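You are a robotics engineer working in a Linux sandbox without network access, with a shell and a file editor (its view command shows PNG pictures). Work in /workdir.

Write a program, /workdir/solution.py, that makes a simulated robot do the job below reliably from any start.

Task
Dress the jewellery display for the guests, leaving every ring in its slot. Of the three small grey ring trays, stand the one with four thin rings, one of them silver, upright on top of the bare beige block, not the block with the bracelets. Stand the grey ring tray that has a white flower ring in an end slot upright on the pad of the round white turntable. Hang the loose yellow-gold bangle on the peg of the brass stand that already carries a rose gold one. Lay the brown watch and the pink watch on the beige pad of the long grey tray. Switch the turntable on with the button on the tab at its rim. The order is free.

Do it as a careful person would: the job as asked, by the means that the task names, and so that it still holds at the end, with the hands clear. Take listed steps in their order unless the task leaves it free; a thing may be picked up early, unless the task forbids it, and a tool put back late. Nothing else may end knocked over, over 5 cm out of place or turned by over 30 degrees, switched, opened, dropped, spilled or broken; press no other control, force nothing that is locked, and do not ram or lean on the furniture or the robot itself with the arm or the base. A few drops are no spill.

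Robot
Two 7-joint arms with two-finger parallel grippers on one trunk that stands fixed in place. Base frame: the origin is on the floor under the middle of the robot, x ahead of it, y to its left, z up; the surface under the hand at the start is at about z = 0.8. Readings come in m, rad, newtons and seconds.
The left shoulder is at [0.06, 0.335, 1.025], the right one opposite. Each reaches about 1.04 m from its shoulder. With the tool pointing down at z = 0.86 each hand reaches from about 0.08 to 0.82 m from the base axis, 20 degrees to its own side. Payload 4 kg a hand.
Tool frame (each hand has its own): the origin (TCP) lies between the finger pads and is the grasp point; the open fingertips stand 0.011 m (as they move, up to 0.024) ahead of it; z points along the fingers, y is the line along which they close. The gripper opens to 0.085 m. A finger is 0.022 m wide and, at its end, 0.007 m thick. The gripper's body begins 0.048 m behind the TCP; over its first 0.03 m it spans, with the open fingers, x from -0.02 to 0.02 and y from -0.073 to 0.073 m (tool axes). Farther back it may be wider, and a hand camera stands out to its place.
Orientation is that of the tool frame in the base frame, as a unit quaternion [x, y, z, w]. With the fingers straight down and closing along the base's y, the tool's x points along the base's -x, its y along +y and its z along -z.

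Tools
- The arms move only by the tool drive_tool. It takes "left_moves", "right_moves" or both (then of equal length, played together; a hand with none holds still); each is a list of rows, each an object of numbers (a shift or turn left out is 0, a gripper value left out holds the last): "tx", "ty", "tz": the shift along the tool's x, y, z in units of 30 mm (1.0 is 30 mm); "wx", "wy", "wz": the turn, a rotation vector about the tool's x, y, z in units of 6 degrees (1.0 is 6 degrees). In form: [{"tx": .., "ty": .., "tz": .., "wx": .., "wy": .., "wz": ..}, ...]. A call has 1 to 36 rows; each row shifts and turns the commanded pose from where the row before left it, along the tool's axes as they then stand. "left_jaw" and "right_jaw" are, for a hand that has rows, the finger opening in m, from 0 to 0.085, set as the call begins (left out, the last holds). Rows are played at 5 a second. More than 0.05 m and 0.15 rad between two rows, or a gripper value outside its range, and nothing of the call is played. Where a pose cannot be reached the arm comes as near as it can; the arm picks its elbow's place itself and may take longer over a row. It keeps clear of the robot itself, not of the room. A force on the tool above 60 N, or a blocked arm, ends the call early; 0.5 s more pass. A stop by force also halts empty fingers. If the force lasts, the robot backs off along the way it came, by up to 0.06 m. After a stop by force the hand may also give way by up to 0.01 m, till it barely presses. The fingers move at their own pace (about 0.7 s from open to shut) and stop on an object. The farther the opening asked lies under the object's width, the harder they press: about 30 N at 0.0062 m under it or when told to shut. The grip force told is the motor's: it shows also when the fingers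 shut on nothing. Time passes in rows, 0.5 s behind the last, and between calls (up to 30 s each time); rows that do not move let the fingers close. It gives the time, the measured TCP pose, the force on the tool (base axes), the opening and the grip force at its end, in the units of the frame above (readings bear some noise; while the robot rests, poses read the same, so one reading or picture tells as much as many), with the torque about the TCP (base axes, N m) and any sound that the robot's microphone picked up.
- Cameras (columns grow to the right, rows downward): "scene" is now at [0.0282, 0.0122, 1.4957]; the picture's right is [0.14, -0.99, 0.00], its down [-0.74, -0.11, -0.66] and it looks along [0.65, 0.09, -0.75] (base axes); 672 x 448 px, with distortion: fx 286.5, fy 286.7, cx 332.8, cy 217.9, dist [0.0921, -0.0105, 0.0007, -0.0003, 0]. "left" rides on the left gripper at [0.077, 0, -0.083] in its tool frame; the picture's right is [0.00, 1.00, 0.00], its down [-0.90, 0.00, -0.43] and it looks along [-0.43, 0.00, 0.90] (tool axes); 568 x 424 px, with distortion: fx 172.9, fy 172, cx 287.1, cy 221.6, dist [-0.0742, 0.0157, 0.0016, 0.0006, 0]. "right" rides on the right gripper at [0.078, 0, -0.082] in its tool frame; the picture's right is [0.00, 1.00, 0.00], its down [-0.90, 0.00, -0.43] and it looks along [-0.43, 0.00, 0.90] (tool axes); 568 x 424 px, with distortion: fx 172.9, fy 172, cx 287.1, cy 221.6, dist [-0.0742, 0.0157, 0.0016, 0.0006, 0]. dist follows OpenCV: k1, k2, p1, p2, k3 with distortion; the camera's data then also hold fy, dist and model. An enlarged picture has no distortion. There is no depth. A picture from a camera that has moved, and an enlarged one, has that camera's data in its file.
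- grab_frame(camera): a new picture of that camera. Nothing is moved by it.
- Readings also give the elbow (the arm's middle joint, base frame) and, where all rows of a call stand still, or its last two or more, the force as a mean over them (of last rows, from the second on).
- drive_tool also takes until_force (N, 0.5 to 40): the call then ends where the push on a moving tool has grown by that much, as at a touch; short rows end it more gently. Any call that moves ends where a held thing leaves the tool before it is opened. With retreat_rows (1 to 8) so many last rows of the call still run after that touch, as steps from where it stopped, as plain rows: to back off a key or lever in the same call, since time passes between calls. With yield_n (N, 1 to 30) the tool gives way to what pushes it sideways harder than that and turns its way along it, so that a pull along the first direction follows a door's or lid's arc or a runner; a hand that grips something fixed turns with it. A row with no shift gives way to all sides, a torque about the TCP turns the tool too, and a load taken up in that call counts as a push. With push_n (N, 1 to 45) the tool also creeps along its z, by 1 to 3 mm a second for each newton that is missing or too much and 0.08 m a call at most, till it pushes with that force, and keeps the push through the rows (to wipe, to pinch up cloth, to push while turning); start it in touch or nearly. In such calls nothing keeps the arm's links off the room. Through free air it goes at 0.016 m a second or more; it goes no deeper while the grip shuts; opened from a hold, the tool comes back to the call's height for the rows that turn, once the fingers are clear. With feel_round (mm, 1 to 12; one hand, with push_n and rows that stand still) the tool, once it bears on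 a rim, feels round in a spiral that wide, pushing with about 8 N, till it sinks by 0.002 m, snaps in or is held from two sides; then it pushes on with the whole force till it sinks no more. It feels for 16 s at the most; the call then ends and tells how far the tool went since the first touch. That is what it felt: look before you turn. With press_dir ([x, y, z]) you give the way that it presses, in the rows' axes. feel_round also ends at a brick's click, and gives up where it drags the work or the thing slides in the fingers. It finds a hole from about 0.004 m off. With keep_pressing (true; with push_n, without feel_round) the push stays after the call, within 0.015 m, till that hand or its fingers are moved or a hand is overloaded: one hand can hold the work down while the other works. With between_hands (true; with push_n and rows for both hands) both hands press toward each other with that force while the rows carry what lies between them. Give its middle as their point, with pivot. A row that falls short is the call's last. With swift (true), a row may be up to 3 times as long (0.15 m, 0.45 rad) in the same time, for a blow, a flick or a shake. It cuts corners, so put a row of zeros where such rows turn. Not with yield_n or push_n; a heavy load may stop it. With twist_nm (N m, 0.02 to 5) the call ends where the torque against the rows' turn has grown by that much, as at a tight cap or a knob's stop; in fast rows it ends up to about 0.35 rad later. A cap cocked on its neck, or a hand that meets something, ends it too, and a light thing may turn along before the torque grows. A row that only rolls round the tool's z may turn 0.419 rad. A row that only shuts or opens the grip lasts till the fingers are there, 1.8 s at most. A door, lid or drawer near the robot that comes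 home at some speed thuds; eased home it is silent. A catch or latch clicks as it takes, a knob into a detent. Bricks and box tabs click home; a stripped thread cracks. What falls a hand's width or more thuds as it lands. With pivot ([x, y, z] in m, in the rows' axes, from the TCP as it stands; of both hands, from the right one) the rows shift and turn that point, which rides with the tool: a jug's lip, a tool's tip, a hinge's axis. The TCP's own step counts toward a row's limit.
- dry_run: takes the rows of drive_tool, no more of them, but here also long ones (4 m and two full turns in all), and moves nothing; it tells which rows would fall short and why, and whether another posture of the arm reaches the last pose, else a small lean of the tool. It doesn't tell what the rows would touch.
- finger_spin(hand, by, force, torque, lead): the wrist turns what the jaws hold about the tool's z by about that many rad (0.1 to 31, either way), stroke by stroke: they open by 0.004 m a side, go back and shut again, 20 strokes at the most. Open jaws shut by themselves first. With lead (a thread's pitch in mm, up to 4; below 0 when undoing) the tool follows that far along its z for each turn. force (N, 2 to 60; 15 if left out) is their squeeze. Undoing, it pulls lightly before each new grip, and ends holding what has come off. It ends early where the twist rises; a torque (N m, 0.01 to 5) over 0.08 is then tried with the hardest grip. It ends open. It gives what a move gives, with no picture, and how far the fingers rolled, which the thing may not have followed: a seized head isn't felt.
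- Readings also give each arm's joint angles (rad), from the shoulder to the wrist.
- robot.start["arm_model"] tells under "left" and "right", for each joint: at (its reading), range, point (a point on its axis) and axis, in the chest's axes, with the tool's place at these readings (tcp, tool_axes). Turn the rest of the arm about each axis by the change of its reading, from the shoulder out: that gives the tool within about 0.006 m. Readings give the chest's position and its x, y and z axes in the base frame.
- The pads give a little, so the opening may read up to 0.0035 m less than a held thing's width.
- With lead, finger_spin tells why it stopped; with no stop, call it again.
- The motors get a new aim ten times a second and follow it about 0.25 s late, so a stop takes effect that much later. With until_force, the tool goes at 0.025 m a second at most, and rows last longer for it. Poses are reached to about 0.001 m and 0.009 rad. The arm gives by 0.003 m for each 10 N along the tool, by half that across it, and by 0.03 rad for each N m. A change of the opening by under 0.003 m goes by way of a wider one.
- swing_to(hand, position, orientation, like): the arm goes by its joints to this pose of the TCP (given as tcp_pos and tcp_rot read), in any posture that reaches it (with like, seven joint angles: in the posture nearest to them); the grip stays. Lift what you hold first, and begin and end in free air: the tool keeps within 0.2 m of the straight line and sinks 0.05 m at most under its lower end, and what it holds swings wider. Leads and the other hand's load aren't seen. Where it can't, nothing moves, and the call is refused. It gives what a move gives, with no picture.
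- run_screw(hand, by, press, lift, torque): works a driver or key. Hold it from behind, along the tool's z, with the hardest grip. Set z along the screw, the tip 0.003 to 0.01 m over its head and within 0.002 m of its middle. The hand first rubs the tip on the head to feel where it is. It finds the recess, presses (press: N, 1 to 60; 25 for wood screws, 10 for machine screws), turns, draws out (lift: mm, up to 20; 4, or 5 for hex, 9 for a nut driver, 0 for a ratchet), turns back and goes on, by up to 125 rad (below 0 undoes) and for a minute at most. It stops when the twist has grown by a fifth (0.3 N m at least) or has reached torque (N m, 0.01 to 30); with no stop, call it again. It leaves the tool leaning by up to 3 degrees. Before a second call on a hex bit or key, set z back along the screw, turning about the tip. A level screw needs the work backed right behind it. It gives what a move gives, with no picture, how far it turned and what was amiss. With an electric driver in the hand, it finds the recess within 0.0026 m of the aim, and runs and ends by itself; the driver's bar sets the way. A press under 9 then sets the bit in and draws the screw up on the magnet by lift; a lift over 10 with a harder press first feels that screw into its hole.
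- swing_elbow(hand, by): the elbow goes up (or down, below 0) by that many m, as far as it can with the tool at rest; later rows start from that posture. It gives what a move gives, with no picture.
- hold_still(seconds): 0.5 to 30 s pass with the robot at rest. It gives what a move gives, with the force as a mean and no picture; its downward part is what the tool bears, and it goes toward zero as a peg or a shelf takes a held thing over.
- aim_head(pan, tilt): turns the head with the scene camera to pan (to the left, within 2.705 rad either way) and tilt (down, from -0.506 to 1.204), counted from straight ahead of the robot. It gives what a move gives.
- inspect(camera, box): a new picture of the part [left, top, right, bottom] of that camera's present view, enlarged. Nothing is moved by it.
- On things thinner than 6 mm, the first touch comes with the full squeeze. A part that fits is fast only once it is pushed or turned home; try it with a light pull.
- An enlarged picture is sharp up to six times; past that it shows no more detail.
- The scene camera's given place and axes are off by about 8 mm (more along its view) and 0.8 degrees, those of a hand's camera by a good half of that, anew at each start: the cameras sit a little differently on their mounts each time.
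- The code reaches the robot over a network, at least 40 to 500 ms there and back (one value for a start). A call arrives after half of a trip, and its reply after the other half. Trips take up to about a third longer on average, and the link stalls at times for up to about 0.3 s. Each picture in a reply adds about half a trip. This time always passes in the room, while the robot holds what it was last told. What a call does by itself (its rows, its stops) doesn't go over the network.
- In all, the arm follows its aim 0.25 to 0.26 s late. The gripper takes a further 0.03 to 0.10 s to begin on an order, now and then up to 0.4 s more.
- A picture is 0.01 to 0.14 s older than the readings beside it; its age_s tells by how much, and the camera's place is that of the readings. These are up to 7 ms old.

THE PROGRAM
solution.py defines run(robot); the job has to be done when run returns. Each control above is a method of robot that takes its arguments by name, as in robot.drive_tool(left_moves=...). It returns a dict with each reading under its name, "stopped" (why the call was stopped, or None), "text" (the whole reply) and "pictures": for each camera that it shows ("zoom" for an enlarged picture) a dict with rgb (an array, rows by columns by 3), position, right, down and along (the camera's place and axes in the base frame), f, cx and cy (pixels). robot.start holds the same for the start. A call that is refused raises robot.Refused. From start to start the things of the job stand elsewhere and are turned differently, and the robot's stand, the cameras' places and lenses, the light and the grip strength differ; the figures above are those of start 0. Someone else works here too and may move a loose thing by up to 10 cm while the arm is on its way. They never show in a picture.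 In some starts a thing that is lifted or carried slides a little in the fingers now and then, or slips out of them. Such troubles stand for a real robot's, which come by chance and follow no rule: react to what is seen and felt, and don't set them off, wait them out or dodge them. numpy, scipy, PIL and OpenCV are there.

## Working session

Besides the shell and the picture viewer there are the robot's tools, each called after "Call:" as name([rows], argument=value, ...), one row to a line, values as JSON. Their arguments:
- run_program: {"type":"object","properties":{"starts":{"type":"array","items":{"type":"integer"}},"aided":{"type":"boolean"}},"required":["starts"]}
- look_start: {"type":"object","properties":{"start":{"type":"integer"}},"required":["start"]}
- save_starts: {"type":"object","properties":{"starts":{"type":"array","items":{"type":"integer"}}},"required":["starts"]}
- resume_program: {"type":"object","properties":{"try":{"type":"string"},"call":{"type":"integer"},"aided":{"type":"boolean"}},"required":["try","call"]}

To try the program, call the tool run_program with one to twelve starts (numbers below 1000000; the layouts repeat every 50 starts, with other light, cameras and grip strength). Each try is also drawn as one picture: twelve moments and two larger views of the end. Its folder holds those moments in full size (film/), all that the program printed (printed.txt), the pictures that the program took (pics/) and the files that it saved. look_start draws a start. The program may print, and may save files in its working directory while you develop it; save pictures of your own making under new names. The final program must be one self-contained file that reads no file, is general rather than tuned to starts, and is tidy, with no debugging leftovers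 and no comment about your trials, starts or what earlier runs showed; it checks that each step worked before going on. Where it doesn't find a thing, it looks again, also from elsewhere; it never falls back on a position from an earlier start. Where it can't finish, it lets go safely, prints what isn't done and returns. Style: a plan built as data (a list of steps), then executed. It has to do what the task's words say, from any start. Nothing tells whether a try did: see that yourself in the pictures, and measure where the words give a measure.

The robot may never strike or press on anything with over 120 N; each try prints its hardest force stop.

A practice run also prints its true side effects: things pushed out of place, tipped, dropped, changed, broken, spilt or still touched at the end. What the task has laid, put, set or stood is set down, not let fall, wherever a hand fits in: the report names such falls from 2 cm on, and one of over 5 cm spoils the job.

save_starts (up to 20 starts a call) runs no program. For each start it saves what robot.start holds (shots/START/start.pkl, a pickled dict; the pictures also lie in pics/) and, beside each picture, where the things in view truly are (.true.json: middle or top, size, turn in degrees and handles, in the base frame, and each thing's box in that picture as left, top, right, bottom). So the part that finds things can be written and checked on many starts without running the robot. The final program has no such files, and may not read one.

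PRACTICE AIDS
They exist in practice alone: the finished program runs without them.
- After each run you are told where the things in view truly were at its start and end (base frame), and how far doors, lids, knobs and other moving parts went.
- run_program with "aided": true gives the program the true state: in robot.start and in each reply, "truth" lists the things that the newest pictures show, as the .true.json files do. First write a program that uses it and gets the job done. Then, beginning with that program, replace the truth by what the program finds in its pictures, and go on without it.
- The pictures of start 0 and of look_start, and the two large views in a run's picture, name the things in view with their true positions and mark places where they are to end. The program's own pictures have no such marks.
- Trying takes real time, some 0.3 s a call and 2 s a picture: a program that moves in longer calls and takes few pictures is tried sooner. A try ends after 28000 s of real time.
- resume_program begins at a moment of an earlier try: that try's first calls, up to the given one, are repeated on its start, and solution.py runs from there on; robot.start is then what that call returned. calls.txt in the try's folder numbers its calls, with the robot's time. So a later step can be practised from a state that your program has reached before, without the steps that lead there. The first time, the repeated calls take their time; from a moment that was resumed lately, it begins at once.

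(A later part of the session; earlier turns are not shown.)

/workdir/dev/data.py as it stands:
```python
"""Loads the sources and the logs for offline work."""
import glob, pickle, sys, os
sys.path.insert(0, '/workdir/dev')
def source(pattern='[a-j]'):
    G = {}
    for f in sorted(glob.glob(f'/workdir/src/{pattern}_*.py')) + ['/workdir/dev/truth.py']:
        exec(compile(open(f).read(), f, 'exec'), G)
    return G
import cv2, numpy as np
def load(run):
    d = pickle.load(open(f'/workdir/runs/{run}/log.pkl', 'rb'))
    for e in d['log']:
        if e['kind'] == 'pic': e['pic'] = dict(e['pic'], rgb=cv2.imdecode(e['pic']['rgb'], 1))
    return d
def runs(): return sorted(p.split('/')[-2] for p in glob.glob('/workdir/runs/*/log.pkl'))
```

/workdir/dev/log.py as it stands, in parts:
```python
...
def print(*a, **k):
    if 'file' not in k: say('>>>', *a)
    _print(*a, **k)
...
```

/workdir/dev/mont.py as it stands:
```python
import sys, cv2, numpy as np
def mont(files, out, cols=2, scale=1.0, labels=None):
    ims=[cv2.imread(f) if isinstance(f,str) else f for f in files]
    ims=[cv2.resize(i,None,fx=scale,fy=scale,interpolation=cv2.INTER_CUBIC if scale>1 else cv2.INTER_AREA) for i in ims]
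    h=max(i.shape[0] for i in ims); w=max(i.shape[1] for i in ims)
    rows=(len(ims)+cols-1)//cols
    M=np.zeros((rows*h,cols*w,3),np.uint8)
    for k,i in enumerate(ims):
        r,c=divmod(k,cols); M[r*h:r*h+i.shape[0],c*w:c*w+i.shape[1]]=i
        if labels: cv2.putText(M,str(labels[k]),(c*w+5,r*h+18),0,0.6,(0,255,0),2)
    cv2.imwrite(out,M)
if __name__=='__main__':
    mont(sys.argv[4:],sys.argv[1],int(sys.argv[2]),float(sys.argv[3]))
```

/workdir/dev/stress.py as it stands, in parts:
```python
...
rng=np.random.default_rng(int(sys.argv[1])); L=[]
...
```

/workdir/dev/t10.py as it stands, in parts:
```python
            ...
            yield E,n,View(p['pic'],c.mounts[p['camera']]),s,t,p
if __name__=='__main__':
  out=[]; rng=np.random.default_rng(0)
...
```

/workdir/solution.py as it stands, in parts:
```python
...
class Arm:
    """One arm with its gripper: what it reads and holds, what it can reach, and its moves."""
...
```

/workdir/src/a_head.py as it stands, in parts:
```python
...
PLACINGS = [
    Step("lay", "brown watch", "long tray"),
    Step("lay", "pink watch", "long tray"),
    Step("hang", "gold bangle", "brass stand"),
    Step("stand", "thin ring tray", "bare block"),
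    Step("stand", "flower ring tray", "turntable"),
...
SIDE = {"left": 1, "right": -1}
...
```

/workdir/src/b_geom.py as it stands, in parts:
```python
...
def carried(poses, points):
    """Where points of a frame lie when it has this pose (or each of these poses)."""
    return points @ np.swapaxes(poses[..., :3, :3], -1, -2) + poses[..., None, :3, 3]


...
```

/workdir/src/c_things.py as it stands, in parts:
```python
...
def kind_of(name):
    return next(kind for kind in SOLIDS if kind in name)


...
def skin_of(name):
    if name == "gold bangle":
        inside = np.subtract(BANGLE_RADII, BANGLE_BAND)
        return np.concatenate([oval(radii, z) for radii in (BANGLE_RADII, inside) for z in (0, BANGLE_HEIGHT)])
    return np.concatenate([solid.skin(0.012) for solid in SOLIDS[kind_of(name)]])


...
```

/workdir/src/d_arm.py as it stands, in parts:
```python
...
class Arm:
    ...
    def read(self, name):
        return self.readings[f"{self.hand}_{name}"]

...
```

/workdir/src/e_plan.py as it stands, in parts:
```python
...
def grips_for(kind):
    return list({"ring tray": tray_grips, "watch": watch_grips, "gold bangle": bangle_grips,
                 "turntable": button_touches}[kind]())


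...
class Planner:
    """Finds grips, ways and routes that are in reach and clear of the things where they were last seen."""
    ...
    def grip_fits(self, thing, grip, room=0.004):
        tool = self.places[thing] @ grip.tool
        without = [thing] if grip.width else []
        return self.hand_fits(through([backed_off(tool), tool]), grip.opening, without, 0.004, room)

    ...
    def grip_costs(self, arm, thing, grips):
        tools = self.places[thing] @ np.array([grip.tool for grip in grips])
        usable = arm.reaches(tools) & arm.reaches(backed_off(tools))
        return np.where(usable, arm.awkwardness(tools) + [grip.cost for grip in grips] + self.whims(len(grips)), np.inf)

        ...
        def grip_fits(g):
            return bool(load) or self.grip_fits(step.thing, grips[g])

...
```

```bash
cd /workdir; cat src/h_eyes.py
```

```text
# ------------------------------------------------------------------------ finding the things

Colour = namedtuple("Colour", "warmth tint spread")
GREY_TRAYS = ("thin ring tray", "flower ring tray", "third ring tray")
COLOURS = {
    "turntable": Colour(0, 0, 0.2),
    "pink watch": Colour(0.53, 0.97, 0.25),
    "brown watch": Colour(0.82, 0.06, 0.25),
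    "bare block": Colour(0.3, -0.02, 0.1),
    "brass stand": Colour(0.82, -0.22, 0.25),
    "long tray": Colour(0.67, -0.07, 0.15),
    "gold bangle": Colour(0.97, -0.13, 0.17),
    "green ring tray": Colour(0.06, -0.18, 0.09),
    "pink ring tray": Colour(0.27, 0.22, 0.09),
    **dict.fromkeys(GREY_TRAYS, Colour(0.24, 0.0, 0.09)),
    "bracelet block": Colour(0.36, -0.08, 0.07),
    "plinth": Colour(0.1, 0.05, 0.12),
}
SWATCHES = {
    "turntable": np.concatenate([oval((0.0645, 0.0645), 0.034), oval((0.008, 0.011), 0, 24) + BUTTON]),
    "watch": np.array(list(itertools.product((-0.08, -0.06, -0.04, 0.04, 0.06, 0.08), (-0.003, 0.003), [0.004]))),
    "bare block": oval((0.033, 0.033), 0.052),
    "brass stand": oval((0.04, 0.04), 0.008),
    "long tray": oval((0.08, 0.008), 0.031),
    "gold bangle": oval((0.031, 0.026), 0.005),
    "ring tray": np.array(list(itertools.product(np.linspace(-0.04, 0.04, 6), (-0.0175, 0.0175), [0.021]))),
    "bracelet block": oval((0.04, 0.04), 0.052),
    "plinth": oval((0.058, 0.04), 0.015),
}
WORKTOP = ((0.17, -0.66), (0.95, 0.62))
PORTABLE = ("watch", "gold bangle", "ring tray")


class Eyes:
    """Finds the things in the pictures and keeps their places."""

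    def __init__(self, cameras, places):
        self.cameras, self.places = cameras, places
        self.white = np.zeros(3)

    def others(self, name):
        return [(place, SOLIDS[kind_of(other)]) for other, place in self.places.items() if other != name]

    def miscolour(self, name, view, pose):
        """For points on the thing: how far their colour is from the thing's, in spreads."""
        _, red, blue = (view.sample(carried(pose, SWATCHES[kind_of(name)])) - self.white).T
        warmth, tint, spread = COLOURS[name]
        return np.hypot((red - blue - warmth) / 2.2, red + blue - tint) / spread

    def rating(self, name, view, screens, score, pose):
        """How likely a search's match is this thing, by outline and colour; it cannot lie within another."""
        outline = MODELS[kind_of(name)].outline
        share = len(in_picture(view, pose, outline, screens)[0]) / len(outline)
        core = carried(pose, skin_of(name) * (0.9, 0.8, 0.6) + (0, 0, 0.003))
        if share < 0.25 or clearance(core, self.places, [name]) < -0.002:
            return 0.0
        return (score / max(share, 0.45) ** 0.7 - 0.04 * np.median(self.miscolour(name, view, pose)) ** 2
                - 3 * max(0.0, np.hypot(*pose[:2, 3]) - 0.95))

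    def refined(self, name, views, pose):
        """Fits all of a thing's edges. A round thing's yaw is sought all round, and stays as it was in doubt."""
        shape, known = MODELS[kind_of(name)], self.places.get(name)
        views = [(view, screens + self.others(name)) for view, screens in views]
        starts = [(0.0, pose @ turned("z", turn)) for turn in shape.turns]
        if len(starts) > 1 and known is not None and apart(pose, known) < 0.01:
            starts.append((0.03, pose @ turned("z", heading(known) - heading(pose))))

        def merit(bonus, start):
            found = fit(views, shape.edges, start, sliding(0.004, 8), 1)
            off = np.minimum(self.miscolour(name, views[0][0], found.pose), 2).mean()
            return found._replace(score=bonus + found.score * found.count / len(shape.edges) / len(views) - 0.15 * off)

        best = max(itertools.starmap(merit, starts), key=lambda found: found.score)
        return fit(views[:1], shape.edges, pose @ turned("z", heading(best.pose) - heading(pose)), sliding(0.004, 5))

    def take_stock(self, views):
        """Finds every thing anew in the first view, and checks it in all. The grey trays are not yet told apart."""
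        self.places.clear()
        for kind, names in itertools.groupby(COLOURS, kind_of):
            names, matches = list(names), search(*views[0], MODELS[kind], *WORKTOP, TABLE)
            ratings = np.array([[self.rating(name, *views[0], *match) for match in matches] for name in names]).clip(0)
            for column in np.nonzero(ratings.max(0) > 0.2)[0]:
                ratings[:, column] += fit(views, MODELS[kind].edges, matches[column][1], sliding(0.005, 4), 2).score
            for row, column in zip(*optimize.linear_sum_assignment(-ratings)):
                if ratings[row, column] > 0.5:
                    self.places[names[row]] = self.refined(names[row], views, matches[column][1]).pose
            if kind == "turntable" and kind in self.places:
                self.white = np.median(views[0][0].sample(carried(self.places[kind], SWATCHES[kind][:48])), 0)

    def calibrate(self, views):
        """Corrects the cameras' mounts until their views, each with its screens, agree on where the things are."""
        mounts, names = self.cameras.mounts, [name for name in self.places if name != "gold bangle"]
        spread = np.array([[0.008, 0.008, 0.014] + [0.013] * 3 if camera == "scene" else
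                           [0.004, 0.004, 0.007] + [0.008] * 3 for camera in mounts])
        first = np.array([self.places[name] for name in names])
        middles = np.array([[[0, 0, MODELS[kind_of(name)].outline[:, 2].mean()]] for name in names])
        unknowns = np.zeros(spread.size + 2 * len(names))

        def unpacked(values):
            poses = first.copy()
            poses[:, :2, 3] += 0.01 * values[spread.size:].reshape(-1, 2)
            return dict(zip(mounts, map(twisted, values[:spread.size].reshape(-1, 6) * spread))), poses

        def errors(values, sightings):
            trial, poses = unpacked(values)
            points = carried(poses, middles)[:, 0]
            misses = np.concatenate([(view.pixels(points[seen], view.told @ trial[camera]) - pixels) * weights
                                     for camera, view, seen, pixels, weights in sightings])
            squares = (misses ** 2).sum(1, keepdims=True) / 2 + 1e-9
            return np.concatenate([(misses * np.sqrt(np.log1p(squares) / squares)).ravel(),
                                   values[:spread.size], 0.01 * values[spread.size:]])

        for span in (0.035, 0.008, 0.004):
            sightings = []
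            for camera, view, screens in views:
                edges = [MODELS[kind_of(name)].edges for name in names]
                fits = [fit([(view, screens)], shape, self.places[name], sliding(span, 3)) for name, shape in zip(names, edges)]
                seen = [i for i, found in enumerate(fits) if found.score > 0.1 and found.count > 0.5 * len(edges[i])]
                points = carried(np.array([found.pose for found in fits]), middles)[seen, 0]
                grain = np.linalg.norm(points - view.pose[:3, 3], axis=1, keepdims=True) / view.focal[0]
                sightings.append((camera, view, seen, view.pixels(points), grain / (0.0004 + 0.25 * grain)))
            unknowns = optimize.least_squares(errors, unknowns, args=(sightings,), max_nfev=60).x
            trial, poses = unpacked(unknowns)
            self.places.update(zip(names, poses))
            for camera, mount in mounts.items():
                mount[:] = trial[camera]

    def clutter(self, view):
        """Points over what else may stand on the table: all but the known things and the areas seen to be wide and plain."""
        grid = level_grid((min(place[0, 3] for place in self.places.values()), -0.95), (1.1, 0.95), TABLE, 0.003)
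        pixels = view.pixels(grid)
        tones = picked(cv2.GaussianBlur(view.tones, (0, 0), 1.5), pixels)
        seen = view.covers(pixels) & picked(view.rgb, pixels).any(-1)
        right, down, grain = slopes_of(tones, seen)
        unknown = unhidden(view.pose[:3, 3], grid.reshape(-1, 3), self.others(None), 0.012).reshape(seen.shape)
        plain = np.sqrt((right ** 2 + down ** 2).sum(-1)) < 1.5 * grain
        areas, _ = ndimage.label(ndimage.binary_opening(plain & seen, disc(1)))
        free = (areas > 0) & (np.bincount(areas.ravel())[areas] > 2000)
        taken = ndimage.binary_opening(~free & unknown, disc(5))
        return grid[::3, ::3][taken[::3, ::3]] + (0, 0, 0.06)

    def rings(self, name, view, screens):
        """What a view shows of a tray's rings: the white flower in an end slot, and thin rings with a silver one."""
        pose = fit([(view, screens)], MODELS["ring tray"].edges, self.places[name], sliding(0.006, 3)).pose
        grid = level_grid((-0.045, -0.018), (0.045, 0.018), 0.028, 0.0005)
        tray = np.median(view.sample(carried(pose, SWATCHES["ring tray"])), 0)
        light, red, blue = np.moveaxis(view.sample(carried(pose, grid)) - tray, -1, 0)
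        along, slots = np.abs(grid[..., 0]), np.abs(grid[..., 1]) < 0.014
        white = ndimage.percentile_filter(light - red + blue, 20, footprint=disc(5))
        silver = np.minimum(blue - red - 0.03, light + 0.1).clip(0)
        gold = (np.hypot(red, blue) - 0.08).clip(0)
        return np.array([4 * white[slots & (along > 0.023) & (along < 0.041)].max(),
                         150 * silver[slots & (along < 0.0213)].mean() - 15 * gold[slots].mean()])

    def name_trays(self, rings):
        """Gives the grey trays their right names, from what was seen of the rings of each."""
        flower = max(rings, key=lambda name: rings[name][0])
        thin, *third = sorted((name for name in rings if name != flower), key=lambda name: -rings[name][1])
        places = [self.places.pop(name) for name in (thin, flower, *third)]
        self.places.update(zip(GREY_TRAYS, places))

    def resting(self, name, pose, eye):
        """The pose in which a thing that is seen at this one would rest on whatever lies under it."""
        skin, level = skin_of(name), turned("z", heading(pose))
        feet = 0.95 * skin[skin[:, 2] < 1e-4]
        for _ in range(3):
            points, ground = carried(shifted(*pose[:3, 3]) @ level, feet), np.full(len(feet), TABLE)
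            for place, solids in self.others(name):
                local = carried(inverse(place), points)
                for solid in solids:
                    if solid.top < 0.06:
                        local[:, 2] = solid.top
                        ground = np.where(solid.distance(local) < 1e-6, np.maximum(ground, place[2, 3] + solid.top), ground)
            plane = np.column_stack([np.ones(len(feet)), feet[:, :2]])
            z, pitch, roll = optimize.linprog([1, 0, 0], -plane, -ground, bounds=[(None, None), (-1, 1), (-1, 1)]).x
            pose = (shifted(*eye + (pose[:3, 3] - eye) * (eye[2] - z) / (eye[2] - pose[2, 3])) @ level
                    @ turned("y", -math.degrees(math.atan(pitch))) @ turned("x", math.degrees(math.atan(roll))))
        return pose

    def on_peg(self, view, screens):
        """Fits of the gold bangle as it would hang at places along the peg, before the rose gold one."""
        stand, edges = self.places["brass stand"], MODELS["gold bangle"].edges
        freedoms = np.diag([0.004, 0.003, 0.005, 0.35, 0.25, 0])
        for x in np.arange(0.006, PEG_TIP, 0.008):
            pose = hanging(stand, x)
            for chosen in ([0, 1, 2], [2, 3, 4], [0, 1, 2]):
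                found = fit([(view, screens)], edges, pose, freedoms[chosen], 2)
                pose = found.pose
            if 0.004 < carried(inverse(stand) @ pose, edges[:, :3])[:, 0].mean() < PEG_TIP:
                yield found

    def candidates(self, name, view, screens, low, high):
        """Fits of the thing between two corners: on the table and, if it can be carried, on other things."""
        portable = kind_of(name) in PORTABLE
        for floor in (0, 0.017, 0.034, 0.052) if portable else (0,):
            for score, pose in search(view, screens, MODELS[kind_of(name)], low, high, TABLE + floor, 6):
                rating = self.rating(name, view, screens, score, pose)
                if rating > 0.33:
                    rest = self.resting(name, pose, view.pose[:3, 3]) if portable else pose
                    if abs(rest[2, 3] - pose[2, 3]) < 0.016:
                        found = self.refined(name, [(view, screens)], rest)
                        if rating + found.score > 0.6:
                            yield found
        if name == "gold bangle" and "brass stand" in self.places:
            yield from self.on_peg(view, screens)

    def seek(self, name, view, screens, reach=0.13):
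        """Looks for a thing where it was and within this reach, and notes its place. False if it is not seen."""
        shape, known = MODELS[kind_of(name)], self.places.get(name)
        low, high = WORKTOP
        fits = []
        if known is not None:
            middle = np.clip(known[:2, 3], low, high)
            low, high = np.maximum(low, middle - reach), np.minimum(high, middle + reach)
            if known[2, 2] > 0.8:
                fits.append((0.04, fit([(view, screens + self.others(name))], shape.edges, known, sliding(0.005, 4))))
        fits += [(0.0, found) for found in self.candidates(name, view, screens, low, high)]
        evidence = [(bonus + (found.score - 0.1) * found.count / len(shape.edges), found.pose) for bonus, found in fits
                    if found.score > 0.15 and found.count > 0.12 * len(shape.edges)]
        if evidence:
            pose = max(evidence, key=lambda entry: entry[0])[1]
            if known is not None and len(shape.turns) == 1:
                pose = pose @ turned("z", shape.period * round((heading(known) - heading(pose)) / shape.period))
            self.places[name] = pose
        return bool(evidence)

    def spin(self, before, after):
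        """How much more the turntable's pad has changed between two views than the table round it."""
        def change(radii):
            points = carried(self.places["turntable"], np.concatenate([oval((r, r), TOP["turntable"], 120) for r in radii]))
            difference = (after.sample(points) - before.sample(points))[after.covers(after.pixels(points)), 0]
            return np.abs(difference - np.median(difference)).mean()

        return change(np.linspace(0.02, 0.055, 8)) / (change(np.linspace(0.085, 0.12, 8)) + 1e-4)
```

```bash
cd /workdir; cat dev/stress.py dev/build.sh dev/log.py dev/tr.sh dev/x_drag.py dev/resume.py dev/n0.py; ls shots
```

```text
"""stress.py seed count: the planner on shuffled layouts."""
from vt import *
import json,types,time
rng=np.random.default_rng(int(sys.argv[1])); L=[]
for s in range(20):
    things=sum((json.load(open(f'/workdir/shots/{s}/pics/000_{c}.true.json'))['things'] for c in ('scene','left','right')),[])
    P=truth_places(things)
    if 'bracelet block' not in P: P['bracelet block']=shifted(P['long tray'][0,3]-0.195,P['long tray'][1,3]-0.056,0.801)@turned('z',90)
    b=P['bracelet block'][:2,3]
    for n,o in (('third ring tray',(-0.073,-0.243,0)),('plinth',(0.03,-0.37,90)),('green ring tray',(0.247,-0.155,90)),('pink ring tray',(0.247,-0.26,90))):
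        P.setdefault(n,shifted(b[0]+o[0],b[1]+o[1],0.801)@turned('z',o[2]))
    L.append(P)
MOV=['turntable','bare block','brass stand','gold bangle','thin ring tray','flower ring tray','brown watch','pink watch']
if sys.argv[2]=='gaps':
    for n in MOV:
        print(n,np.round(sorted(clearance(carried(P[n],skin_of(n)),P,[n]) for P in L)[:6],3),np.round([f([P[n][:2,3] for P in L],0) for f in (np.min,np.max)],2).tolist())
    sys.exit()
st=pickle.load(open('/workdir/shots/0/start.pkl','rb')); rb=types.SimpleNamespace(start=st); arms=[Arm(rb,dict(st),h) for h in SIDE]
only=sys.argv[3] if len(sys.argv)>3 else ''
for k in range(int(sys.argv[2])):
    P={n:p for n,p in L[rng.integers(20)].items() if n not in MOV}
    for n in MOV:
        for _ in range(300):
            q=L[rng.integers(20)][n]; p=shifted(*q[:2,3]+rng.normal(0,0.03,2),q[2,3])@turned('z',heading(q)+rng.normal(0,25) if n=='turntable' else rng.uniform(0,360))
            pts=carried(p,skin_of(n))
            if pts[:,0].min()>0.2 and pts[:,0].max()<0.93 and clearance(pts,P)>0.015 and min(clearance(carried(o,skin_of(m)),{n:p}) for m,o in P.items())>0.015: break
        P[n]=p
    pl=Planner(P); out=[]
    for step in PLACINGS:
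        if only not in step.thing: continue
        t0=time.time()
        try:
            arm,g,w=pl.choose(step,arms); pk=P[step.thing]@g.tool
            out.append(f'{step.thing[:5]} {g.cost+w.cost:.0f} {time.time()-t0:.0f}s'+(' NOAPPROACH' if pl.route(arm,arm.rest,backed_off(pk),OPEN) is None else ''))
            P[step.thing]=w.poses[-1] if step.action!='hang' else hanging(P['brass stand'],0.025)
        except Trouble:
            pickle.dump(dict(P),open(f'/tmp/none_{sys.argv[1]}_{k}_{step.thing[:4]}.pkl','wb'))
            out.append(f"{step.thing[:5]} NONE {time.time()-t0:.0f}s {np.round(P[step.thing][:2,3],2)} {heading(P[step.thing]):.0f} -> {np.round(P[step.target][:2,3],2)} {heading(P[step.target]):.0f}")
    if not only:
        try:
            arm,g=pl.choose_touch('turntable',arms); out.append('btn'+(' NOAPPROACH' if pl.route(arm,arm.rest,backed_off(P['turntable']@g.tool),OPEN) is None else ''))
        except Trouble: out.append('btn NONE')
    print(k,' | '.join(out),flush=True)
#!/bin/bash
# usage: build.sh [log]   (no arg: the clean program)
cd /workdir
case "$1" in
 log) cat src/[a-z]_*.py dev/truth.py dev/log.py $2 > solution.py;;
 *) cat src/[a-z]_*.py > solution.py;;
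esac
python3 -m py_compile solution.py && wc -l solution.py


# ===== dev logging =====
import pickle, time as _time, traceback
LOG = []; TRUTH = {}; _T0 = _time.time(); _TR = open('trace.txt', 'w'); _NOW = [0.0]
def say(*a): print('%6.1f' % _NOW[0], *a, file=_TR, flush=True)
_print = print
def print(*a, **k):
    if 'file' not in k: say('>>>', *a)
    _print(*a, **k)
class Spy:
    def __init__(s, r):
        s._r = r; s.start = r.start; s.Refused = r.Refused; s.last = dict(r.start); s.see(r.start); s.n = 0
    def see(s, rep):
        for t in rep.get('truth') or []:
            o = TRUTH.get(t['name'])
            if o and rep.get('pictures') and s.last.get('time') is not None:
                a, b = (np.array(x.get('centre') or x.get('top')) for x in (o, t))
                if np.linalg.norm(a - b) > 0.004 and abs(a[2] - b[2]) < 0.003 and a[2] < 0.86 and 'ring' != t['name'][-4:] and 'chain' not in t['name']: say('TRUTH moved', t['name'], a, b)
            TRUTH[t['name']] = t
    def __getattr__(s, name):
        def call(**k):
            s.n += 1
            try: rep = getattr(s._r, name)(**k)
            except s.Refused as e: say('REFUSED', name, e); raise
            if 'time' in rep: s.last.update({a: b for a, b in rep.items() if a not in ('pictures', 'truth')}); _NOW[0] = rep['time']
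            if rep.get('pictures'):
                s.see(rep); p = dict(next(iter(rep['pictures'].values())))
                p['rgb'] = cv2.imencode('.png', p['rgb'])[1]
                LOG.append(dict(kind='pic', camera=k.get('camera'), pic=p, truth=rep.get('truth'), all=dict(TRUTH), state={a: b for a, b in s.last.items() if 'tcp' in a or 'gap' in a or a == "time" or "joint a" in a}))
            if name == 'drive_tool' and rep['stopped']:
                h = 'left' if 'left_moves' in k else 'right'
                say('stop call', s.n, h, k.get('until_force'), rep[h + '_tcp_pos'], rep[h + '_force'], rep[h + '_finger_gap'], rep['stopped'][:80])
            if name == 'dry_run' and 'fall short' in rep['text']: say('dry', rep['text'][:300])
            if name == 'swing_to': say('swing', rep['stopped'])
            return rep
        return call
def _wrap(cls, name, tell):
    f = getattr(cls, name)
    def g(self, *a, **k):
        n = len(LOG); r = f(self, *a, **k); tell(self, r, n, *a, **k); return r
    setattr(cls, name, g)
def _inc(t): return round(math.degrees(math.acos(min(1, -t[2, 2]))))
_wrap(Planner, 'choose', lambda self, r, n, step, arms: say(f"choose {step.thing} {r[0].hand} g{r[1].cost:.0f} w{r[2].cost:.0f} lean {_inc(r[1].tool)}/{_inc(r[2].poses[-1] @ r[1].tool)}"))
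_wrap(Planner, 'route', lambda self, r, n, arm, start, goal, *a: r is None and say('no route', arm.hand, np.round(start[:3, 3], 3), np.round(goal[:3, 3], 3)))
def _seek(self, r, n, name, view, screens, reach=0.13):
    pics = [e for e in LOG if e['kind'] == 'pic']; t = truth_places(list(TRUTH.values())).get(name); p = self.places.get(name); err = ''
    if t is not None and p is not None:
        if name == 'gold bangle': p = p @ shifted(z=0.003); t = t @ shifted(z=0.003)
        e = (p - t)[:3, 3] * 1000; per = {'bare block': 90, 'turntable': 360, 'brass stand': 360}.get(name, 180)
        err = f"{np.round(e, 1)} {wrapped(heading(p) - heading(t), per):.0f}" + (' BIG' if np.linalg.norm(e) > 6 else '')
    say('seek', name, pics[-1]['camera'], 'pic', len(pics) - 1, 'ok' if r else 'MISS', err)
    LOG.append(dict(kind='seek', name=name, screens=[(a, [tuple(x) for x in b]) for a, b in screens], reach=reach, result=r, before=_BEFORE[0], places=dict(self.places), mounts={k: v.copy() for k, v in self.cameras.mounts.items()}, white=self.white))
_BEFORE = [None]; _s = Eyes.seek
def _seek0(self, *a, **k): _BEFORE[0] = dict(self.places); return _s(self, *a, **k)
Eyes.seek = _seek0
_wrap(Eyes, 'seek', _seek)
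_wrap(Eyes, 'spin', lambda self, r, n, *a: say('spin %.2f' % r))
_wrap(Eyes, 'rings', lambda self, r, n, name, *a: say('rings', name, np.round(r, 2)))
def _named(self, r, n, rings):
    P = truth_places(list(TRUTH.values())); say('named', [round(1000 * apart(P[k], self.places[k])) for k in GREY_TRAYS if k in P])
_wrap(Eyes, 'name_trays', _named)
_wrap(Eyes, 'take_stock', lambda self, r, n, *a: say('stock missing', [k for k in COLOURS if k not in self.places]))
_wrap(Job, 'complete', lambda self, r, n, step: say('== step', step.action, step.thing, r, 'call', self.robot.n, 'real', round(_time.time() - _T0)))
_wrap(Job, 'pick_up', lambda self, arm, n, step: say('picked', arm.gap, 'call', self.robot.n))
_wrap(Job, 'let_go', lambda self, r, n, arm: say('let go', 'call', self.robot.n))
_run = run
def run(robot):
    try: _run(Spy(robot))
    except Exception: say(traceback.format_exc()); raise
    finally:
        pickle.dump(dict(log=LOG, start={k: v for k, v in robot.start.items()}), open('log.pkl', 'wb'))
#!/bin/bash
# brief traces of a run: tr.sh 009
for d in /workdir/runs/$1_start*; do echo "#### $(basename $d)"; awk '/== step tell apart/{t=1} (t || !/seek .* ok /)' $d/trace.txt | grep -vE "seek .* ok( \[[^B]*| )$|stock missing \[\]|rings |choose|picked|let go|== step .* True|^.{7}stop call .* (2\.0|5\.0) " | cut -c1-170; grep -E "rings " $d/trace.txt | sed -E 's/.*rings (.).* tray /\1/' | tr -d '\n'; echo; tail -1 $d/trace.txt; done
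def test(job):
    arm = job.arms[0]; name = 'pink watch'
    def look(tag):
        job.cameras.take('left'); t = TRUTH['pink watch']; print(tag, np.round(arm.tool[:3, 3], 4), arm.read('force'), t['centre'], t['yaw'], t['tilt'])
    pose = job.places[name]; tool = pose @ pinch(0.0, 0.0105, 0.0004, 0, 0)
    if not arm.reaches(tool): tool = pose @ pinch(0.0, 0.0105, 0.0004, 180, 0)
    arm.set_gap(0.0); job.travel(arm, [backed_off(tool)]); look('over')
    for push, way in ((2.0, (-0.01, 0.015)), (4.0, (-0.01, 0.015)), (8.0, (-0.015, 0.005))):
        arm.feel_to(shifted(z=0.004) @ tool); arm.feel_to(shifted(z=-0.004) @ tool, 0.0007, 1.5); look('touch')
        arm.move(shifted(*way) @ arm.tool, 0.002, push_n=push); look(f'dragged {push}')
        arm.move(shifted(z=0.008) @ arm.tool, 0.004); look('up')
        tool = shifted(*TRUTH['pink watch']['centre'][:2] - tool[:2, 3]) @ tool
    arm.move(backed_off(arm.tool))
"""resume.py run time test.py: builds a solution.py that has the state of that run at that time and calls test(job)."""
from n0 import *
import base64, zlib, subprocess
d,c,E=restore(sys.argv[1]); t=float(sys.argv[2]); cl=E.clutter(pano(d,c)).astype(np.float32)
e=[e for e,p,_,_ in seeks(d) if p['state']['time']<=t][-1]
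st={k:v for k,v in d['start'].items() if k!='truth'}; st['pictures']={k:dict(v,rgb=np.zeros_like(v['rgb'])) for k,v in st['pictures'].items()}
blob=base64.b64encode(zlib.compress(pickle.dumps(dict(start=st,places=e['places'],mounts=e['mounts'],white=e['white'],clutter=cl))))
open('/tmp/resume_tail.py','w').write(f'''

import base64, zlib
STATE = pickle.loads(zlib.decompress(base64.b64decode({blob!r})))
def _run(robot):
    now = robot.start; robot.start = STATE['start']; job = Job(robot); job.readings.update(now); job.places.update(STATE['places'])
    for k, m in STATE['mounts'].items(): job.cameras.mounts[k][:] = m
    job.eyes.white = STATE['white']; job.planner.clutter = STATE['clutter'].astype(float); job.cameras.take('scene')
    test(job)
''' + open(sys.argv[3]).read())
subprocess.run(['/workdir/dev/build.sh','log','/tmp/resume_tail.py'])
"""Offline helpers for logs of the full program."""
from vt import *
class Cam: pass
def restore(run):
    d = load(run); e = next(x for x in d['log'] if x['kind'] == 'seek'); c = Cam(); c.mounts = e['mounts']
    E = Eyes(c, dict(e['before'])); E.white = e['white']; d['pics'] = [x for x in d['log'] if x['kind'] == 'pic']
    return d, c, E
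def pano(d, c): return View(stitched([e['pic'] for e in d['pics'][9:15]]), c.mounts['scene'])
def seeks(d):
    last = None
    for e in d['log']:
        if e['kind'] == 'pic': last = e
        elif e['kind'] == 'seek': yield e, last, View(last['pic'], e['mounts'][last['camera']]), [(a, [Solid(*x) for x in b]) for a, b in e['screens']]
0
1
10
11
12
13
14
15
16
17
18
19
2
3
4
5
6
7
8
9
```

```bash
cd /workdir/dev; export OMP_NUM_THREADS=1 OPENBLAS_NUM_THREADS=1; cat vt.py truth.py; python3 - <<'E'
import re
s=open('stress.py').read()
s=s.replace("q=L[rng.integers(20)][n];","Q=[l[n] for l in L if n in l]; q=Q[rng.integers(len(Q))];")
s=s.replace("for P in L)[:6],3),np.round([f([P[n][:2,3] for P in L],0)","for P in L if n in P)[:6],3),np.round([f([P[n][:2,3] for P in L if n in P],0)")
open('stress.py','w').write(s)
E
python3 stress.py 0 gaps
```

```text
"""Helpers for offline vision tests."""
from data import *
from mont import mont
G = source(); globals().update({k: v for k, v in G.items() if not k.startswith('__')})
def tool_of(e, hand): return posed(e['state'][hand + '_tcp_pos'], Rotation.from_quat(e['state'][hand + '_tcp_rot']))
def screens_of(e):
    h = e['camera']
    return [] if h == 'scene' else [(tool_of(e, h), gripper_solids(e['state'][h + '_finger_gap']))]
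def truth_of(e, fresh=False): return truth_places(list(e['truth']) if fresh else list(e['all'].values()))
def draw(view, items, scale=1, crop=None):
    im = cv2.resize(view.rgb[..., ::-1].copy(), None, fx=scale, fy=scale, interpolation=cv2.INTER_CUBIC)
    allp = []
    for pose, edges, screens, col in items:
        _, px, n = in_picture(view, pose, edges, screens)
        for p in (px + 0.5) * scale - 0.5:
            cv2.circle(im, tuple(int(round(16 * v)) for v in p), 10, col, -1, cv2.LINE_AA, 4); allp.append(p)
    if crop and allp:
        a = np.maximum(np.min(allp, 0) - crop, 0).astype(int); b = (np.max(allp, 0) + crop).astype(int)
        im = im[a[1]:b[1], a[0]:b[0]]
    return im
def fitbox(im, w, h):
    s = min(w / im.shape[1], h / im.shape[0]); return cv2.resize(im, None, fx=s, fy=s, interpolation=cv2.INTER_AREA if s < 1 else cv2.INTER_CUBIC)


def truth_places(things):
    P = {}
    names = {'knot ring tray': 'thin ring tray', 'shell ring tray': 'flower ring tray', 'wreath ring tray': 'third ring tray',
             'green ring tray': 'green ring tray', 'pink ring tray': 'pink ring tray', 'brown watch': 'brown watch', 'pink watch': 'pink watch',
             'gold bangle': 'gold bangle', 'small block top': 'bare block', 'turntable pad': 'turntable', 'bangle stand peg': 'brass stand',
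             'watch tray pad': 'long tray', 'bracelet display block': 'bracelet block', 'grey bangle plinth': 'plinth'}
    T = {t['name']: t for t in things}
    for n, t in T.items():
        if n not in names: continue
        c = t.get('centre') or t['top']; yaw = t['yaw']; m = names[n]
        if 'ring tray' in m: P[m] = shifted(c[0], c[1], c[2] - 0.0105) @ turned('z', yaw + 90)
        elif 'watch' in m: P[m] = shifted(c[0], c[1], c[2] - 0.005) @ turned('z', yaw)
        elif m == 'gold bangle': P[m] = shifted(c[0], c[1], c[2] - 0.003) @ turned('z', yaw)
        elif m == 'turntable':
            if 'turntable switch' in T:
                s = T['turntable switch']['centre']; yaw = math.degrees(math.atan2(s[1] - c[1], s[0] - c[0])) + 90
            P[m] = shifted(c[0], c[1], c[2] - 0.034) @ turned('z', yaw - 90)
        elif m == 'brass stand': P[m] = shifted(c[0], c[1], c[2] - 0.152) @ turned('z', yaw - 90) @ shifted(-0.018)
        elif m == 'long tray': P[m] = shifted(c[0], c[1], c[2] - 0.031) @ turned('z', yaw)
        elif m == 'bare block': P[m] = shifted(c[0], c[1], c[2] - 0.052) @ turned('z', yaw - 2.5)
        else: P[m] = shifted(c[0], c[1], 0.801) @ turned('z', yaw)
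    return P
turntable [0.019 0.021 0.045 0.045 0.05  0.05 ] [[0.28, -0.24], [0.52, -0.03]]
bare block [0.033 0.037 0.039 0.042 0.047 0.05 ] [[0.26, -0.14], [0.5, 0.17]]
brass stand [0.024 0.034 0.036 0.038 0.042 0.048] [[0.35, -0.59], [0.84, -0.24]]
gold bangle [0.037 0.048 0.049 0.05  0.05  0.05 ] [[0.24, -0.57], [0.53, -0.22]]
thin ring tray [0.014 0.015 0.019 0.02  0.022 0.023] [[0.45, -0.1], [0.84, 0.2]]
flower ring tray [-0.     0.013  0.015  0.015  0.015  0.018] [[0.4, -0.21], [0.84, 0.29]]
brown watch [0.029 0.034 0.035 0.037 0.04  0.041] [[0.32, 0.18], [0.62, 0.47]]
pink watch [0.028 0.033 0.035 0.042 0.05  0.05 ] [[0.23, 0.1], [0.51, 0.47]]
```

```bash
cd /workdir/dev; export OMP_NUM_THREADS=1 OPENBLAS_NUM_THREADS=1; rm -f /tmp/none_*; (timeout 540 python3 stress.py 1 60 > /tmp/s1.txt 2>&1 &) ; timeout 540 python3 stress.py 2 60 > /tmp/s2.txt 2>&1; cat /tmp/s1.txt /tmp/s2.txt | cut -c1-220
```

```text
0 brown 106 2s | pink  466 4s | gold  2 9s | thin  2 1s | flowe 2 2s | btn
1 brown 76 2s | pink  450 6s | gold  17 6s | thin  8 1s | flowe 2 2s | btn
2 brown 62 2s | pink  430 4s | gold  37 6s | thin  18 2s | flowe 2 2s | btn
3 brown 62 2s | pink  436 4s | gold  2 6s | thin  18 2s | flowe 77 5s | btn
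4 brown 136 3s | pink  456 3s | gold  17 7s | thin  2 1s | flowe 2 1s | btn
5 brown 62 2s | pink  430 3s | gold  2 7s | thin  2 1s | flowe 2 2s | btn
6 brown 70 3s | pink  436 2s | gold  17 6s | thin  2 1s | flowe 2 1s | btn
7 brown 62 2s | pink  430 3s | gold  2 5s | thin  28 3s | flowe 8 2s | btn
8 brown 84 3s | pink  446 4s | gold  47 7s | thin  18 2s | flowe 2 2s | btn
9 brown 62 2s | pink  430 4s | gold  2 7s | thin  8 1s | flowe 2 2s | btn
10 brown 76 3s | pink  444 3s | gold  32 5s | thin  8 2s | flowe 2 3s | btn
11 brown 76 3s | pink  440 3s | gold  32 6s | thin  18 3s | flowe 2 1s | btn
12 brown 60 2s | pink  402 3s | gold  32 5s | thin  8 2s | flowe 2 2s | btn
13 brown 52 2s | pink  430 4s | gold  44 5s | thin  2 1s | flowe 2 1s | btn
14 brown 42 3s | pink  402 3s | gold  2 5s | thin  18 2s | flowe 49 3s | btn
15 brown 84 2s | pink  446 3s | gold  NONE 46s [ 0.27 -0.44] -87 -> [ 0.35 -0.49] -124 | thin  2 1s | flowe 18 2s | btn
16 brown 106 2s | pink  476 3s | gold  17 7s | thin  8 2s | flowe 28 1s | btn
17 brown 72 2s | pink  450 3s | gold  47 6s | thin  2 1s | flowe 2 1s | btn
18 brown 106 1s | pink  476 2s | gold  94 11s | thin  2 2s | flowe 18 1s | btn
19 brown 76 2s | pink  444 3s | gold  2 5s | thin  18 2s | flowe 2 2s | btn
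20 brown 84 3s | pink  430 3s | gold  68 8s | thin  8 2s | flowe 2 2s | btn
21 brown 62 2s | pink  436 4s | gold  47 6s | thin  2 1s | flowe 2 2s | btn
22 brown 104 2s | pink  430 3s | gold  47 5s | thin  8 1s | flowe 2 1s | btn
23 brown 106 1s | pink  456 3s | gold  52 6s NOAPPROACH | thin  2 1s | flowe 2 2s | btn
0 brown 84 2s | pink  446 3s | gold  40 8s | thin  8 2s | flowe 2 1s | btn
1 brown 76 3s | pink  450 3s | gold  60 11s | thin  2 1s | flowe 18 2s | btn
2 brown 118 2s | pink  452 4s | gold  47 6s | thin  2 1s | flowe 2 2s | btn
3 brown 106 3s | pink  450 6s | gold  2 9s | thin  2 1s | flowe 8 3s | btn
4 brown 62 3s | pink  430 3s | gold  17 5s | thin  8 1s | flowe 28 2s | btn
5 brown 104 2s | pink  454 3s | gold  92 17s | thin  22 2s | flowe 2 1s | btn
6 brown 72 2s | pink  450 3s | gold  94 9s | thin  2 1s | flowe 8 2s | btn
7 brown 62 2s | pink  432 3s | gold  17 8s | thin  2 1s | flowe 18 2s | btn
8 brown 106 2s | pink  450 4s | gold  2 7s | thin  8 2s | flowe 32 2s | btn
9 brown 84 2s | pink  456 3s | gold  24 6s | thin  2 1s | flowe 2 2s | btn
10 brown 84 3s | pink  446 5s | gold  38 7s | thin  2 1s | flowe 2 2s | btn
11 brown 118 3s | pink  456 4s | gold  17 4s | thin  2 1s | flowe 8 2s | btn
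12 brown 140 3s | pink  452 4s | gold  47 6s | thin  2 1s | flowe 8 3s | btn
13 brown 62 2s | pink  446 3s | gold  32 5s | thin  2 1s | flowe 18 3s | btn
14 brown 76 3s | pink  450 3s | gold  62 7s | thin  NONE 16s [0.62 0.12] -5 -> [ 0.3 -0. ] -5 | flowe 18 2s | btn
15 brown 76 3s | pink  450 4s | gold  42 5s | thin  8 2s | flowe 2 1s | btn
16 brown 56 2s | pink  430 4s | gold  32 5s | thin  2 1s | flowe 39 3s | btn
17 brown 42 1s | pink  402 3s | gold  53 6s | thin  2 1s | flowe 2 1s | btn
18 brown 62 1s | pink  430 3s | gold  47 6s | thin  2 1s | flowe 2 1s | btn
19 brown 62 1s | pink  430 2s | gold  32 5s | thin  2 1s | flowe 2 1s | btn
20 brown 62 2s | pink  446 3s | gold  47 3s | thin  8 1s | flowe 2 1s | btn
21 brown 106 2s | pink  450 4s | gold  47 6s | thin  8 2s | flowe 28 2s | btn
22 brown 84 2s | pink  458 3s | gold  17 6s | thin  18 2s | flowe 8 3s | btn
23 brown 140 4s | pink  456 4s | gold  53 8s | thin  18 3s | flowe 2 1s | btn
24 brown 76 2s | pink  450 2s | gold  2 4s | thin  8 2s | flowe 2 2s | btn
```

```bash
cd /workdir/dev; export OMP_NUM_THREADS=1 OPENBLAS_NUM_THREADS=1; cat > n6.py <<'E'
"""n6.py pkl...: draws a layout and tells why the planner has no way."""
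from vt import *
import types
st=pickle.load(open('/workdir/shots/0/start.pkl','rb')); rb=types.SimpleNamespace(start=st); arms=[Arm(rb,dict(st),h) for h in SIDE]
def plot(P,hl=None):
    im=np.full((450,700,3),255,np.uint8)
    for n,p in P.items():
        for q in carried(p,skin_of(n)): cv2.circle(im,(int(350-q[1]*520),int(520-q[0]*520)),1,(0,0,255) if n==hl else (90,90,90),-1)
        cv2.putText(im,n[:7],(int(350-p[1,3]*520),int(520-p[0,3]*520)),0,0.35,(200,0,0))
    return im
if __name__=='__main__':
    ims=[]
    for f in sys.argv[1:]:
        P=pickle.load(open(f,'rb')); step=next(s for s in PLACINGS if s.thing[:4]==f[-8:-4]); pl=Planner(P); ims.append(plot(P,step.thing))
        grips=grips_for(kind_of(step.thing))
        for arm in arms:
            c=pl.grip_costs(arm,step.thing,grips); ok=[g for g,x in zip(grips,c) if np.isfinite(x)]
            print(f,arm.hand,'reach',len(ok),'of',len(grips),'fit',sum(pl.grip_fits(step.thing,g) for g in ok))
    cv2.imwrite('/workdir/view/a.png',np.hstack(ims))
E
python3 n6.py /tmp/none_*
```

```text
/tmp/none_1_15_gold.pkl left reach 10 of 60 fit 10
/tmp/none_1_15_gold.pkl right reach 25 of 60 fit 2
/tmp/none_2_14_thin.pkl left reach 582 of 800 fit 0
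/tmp/none_2_14_thin.pkl right reach 354 of 800 fit 0
```

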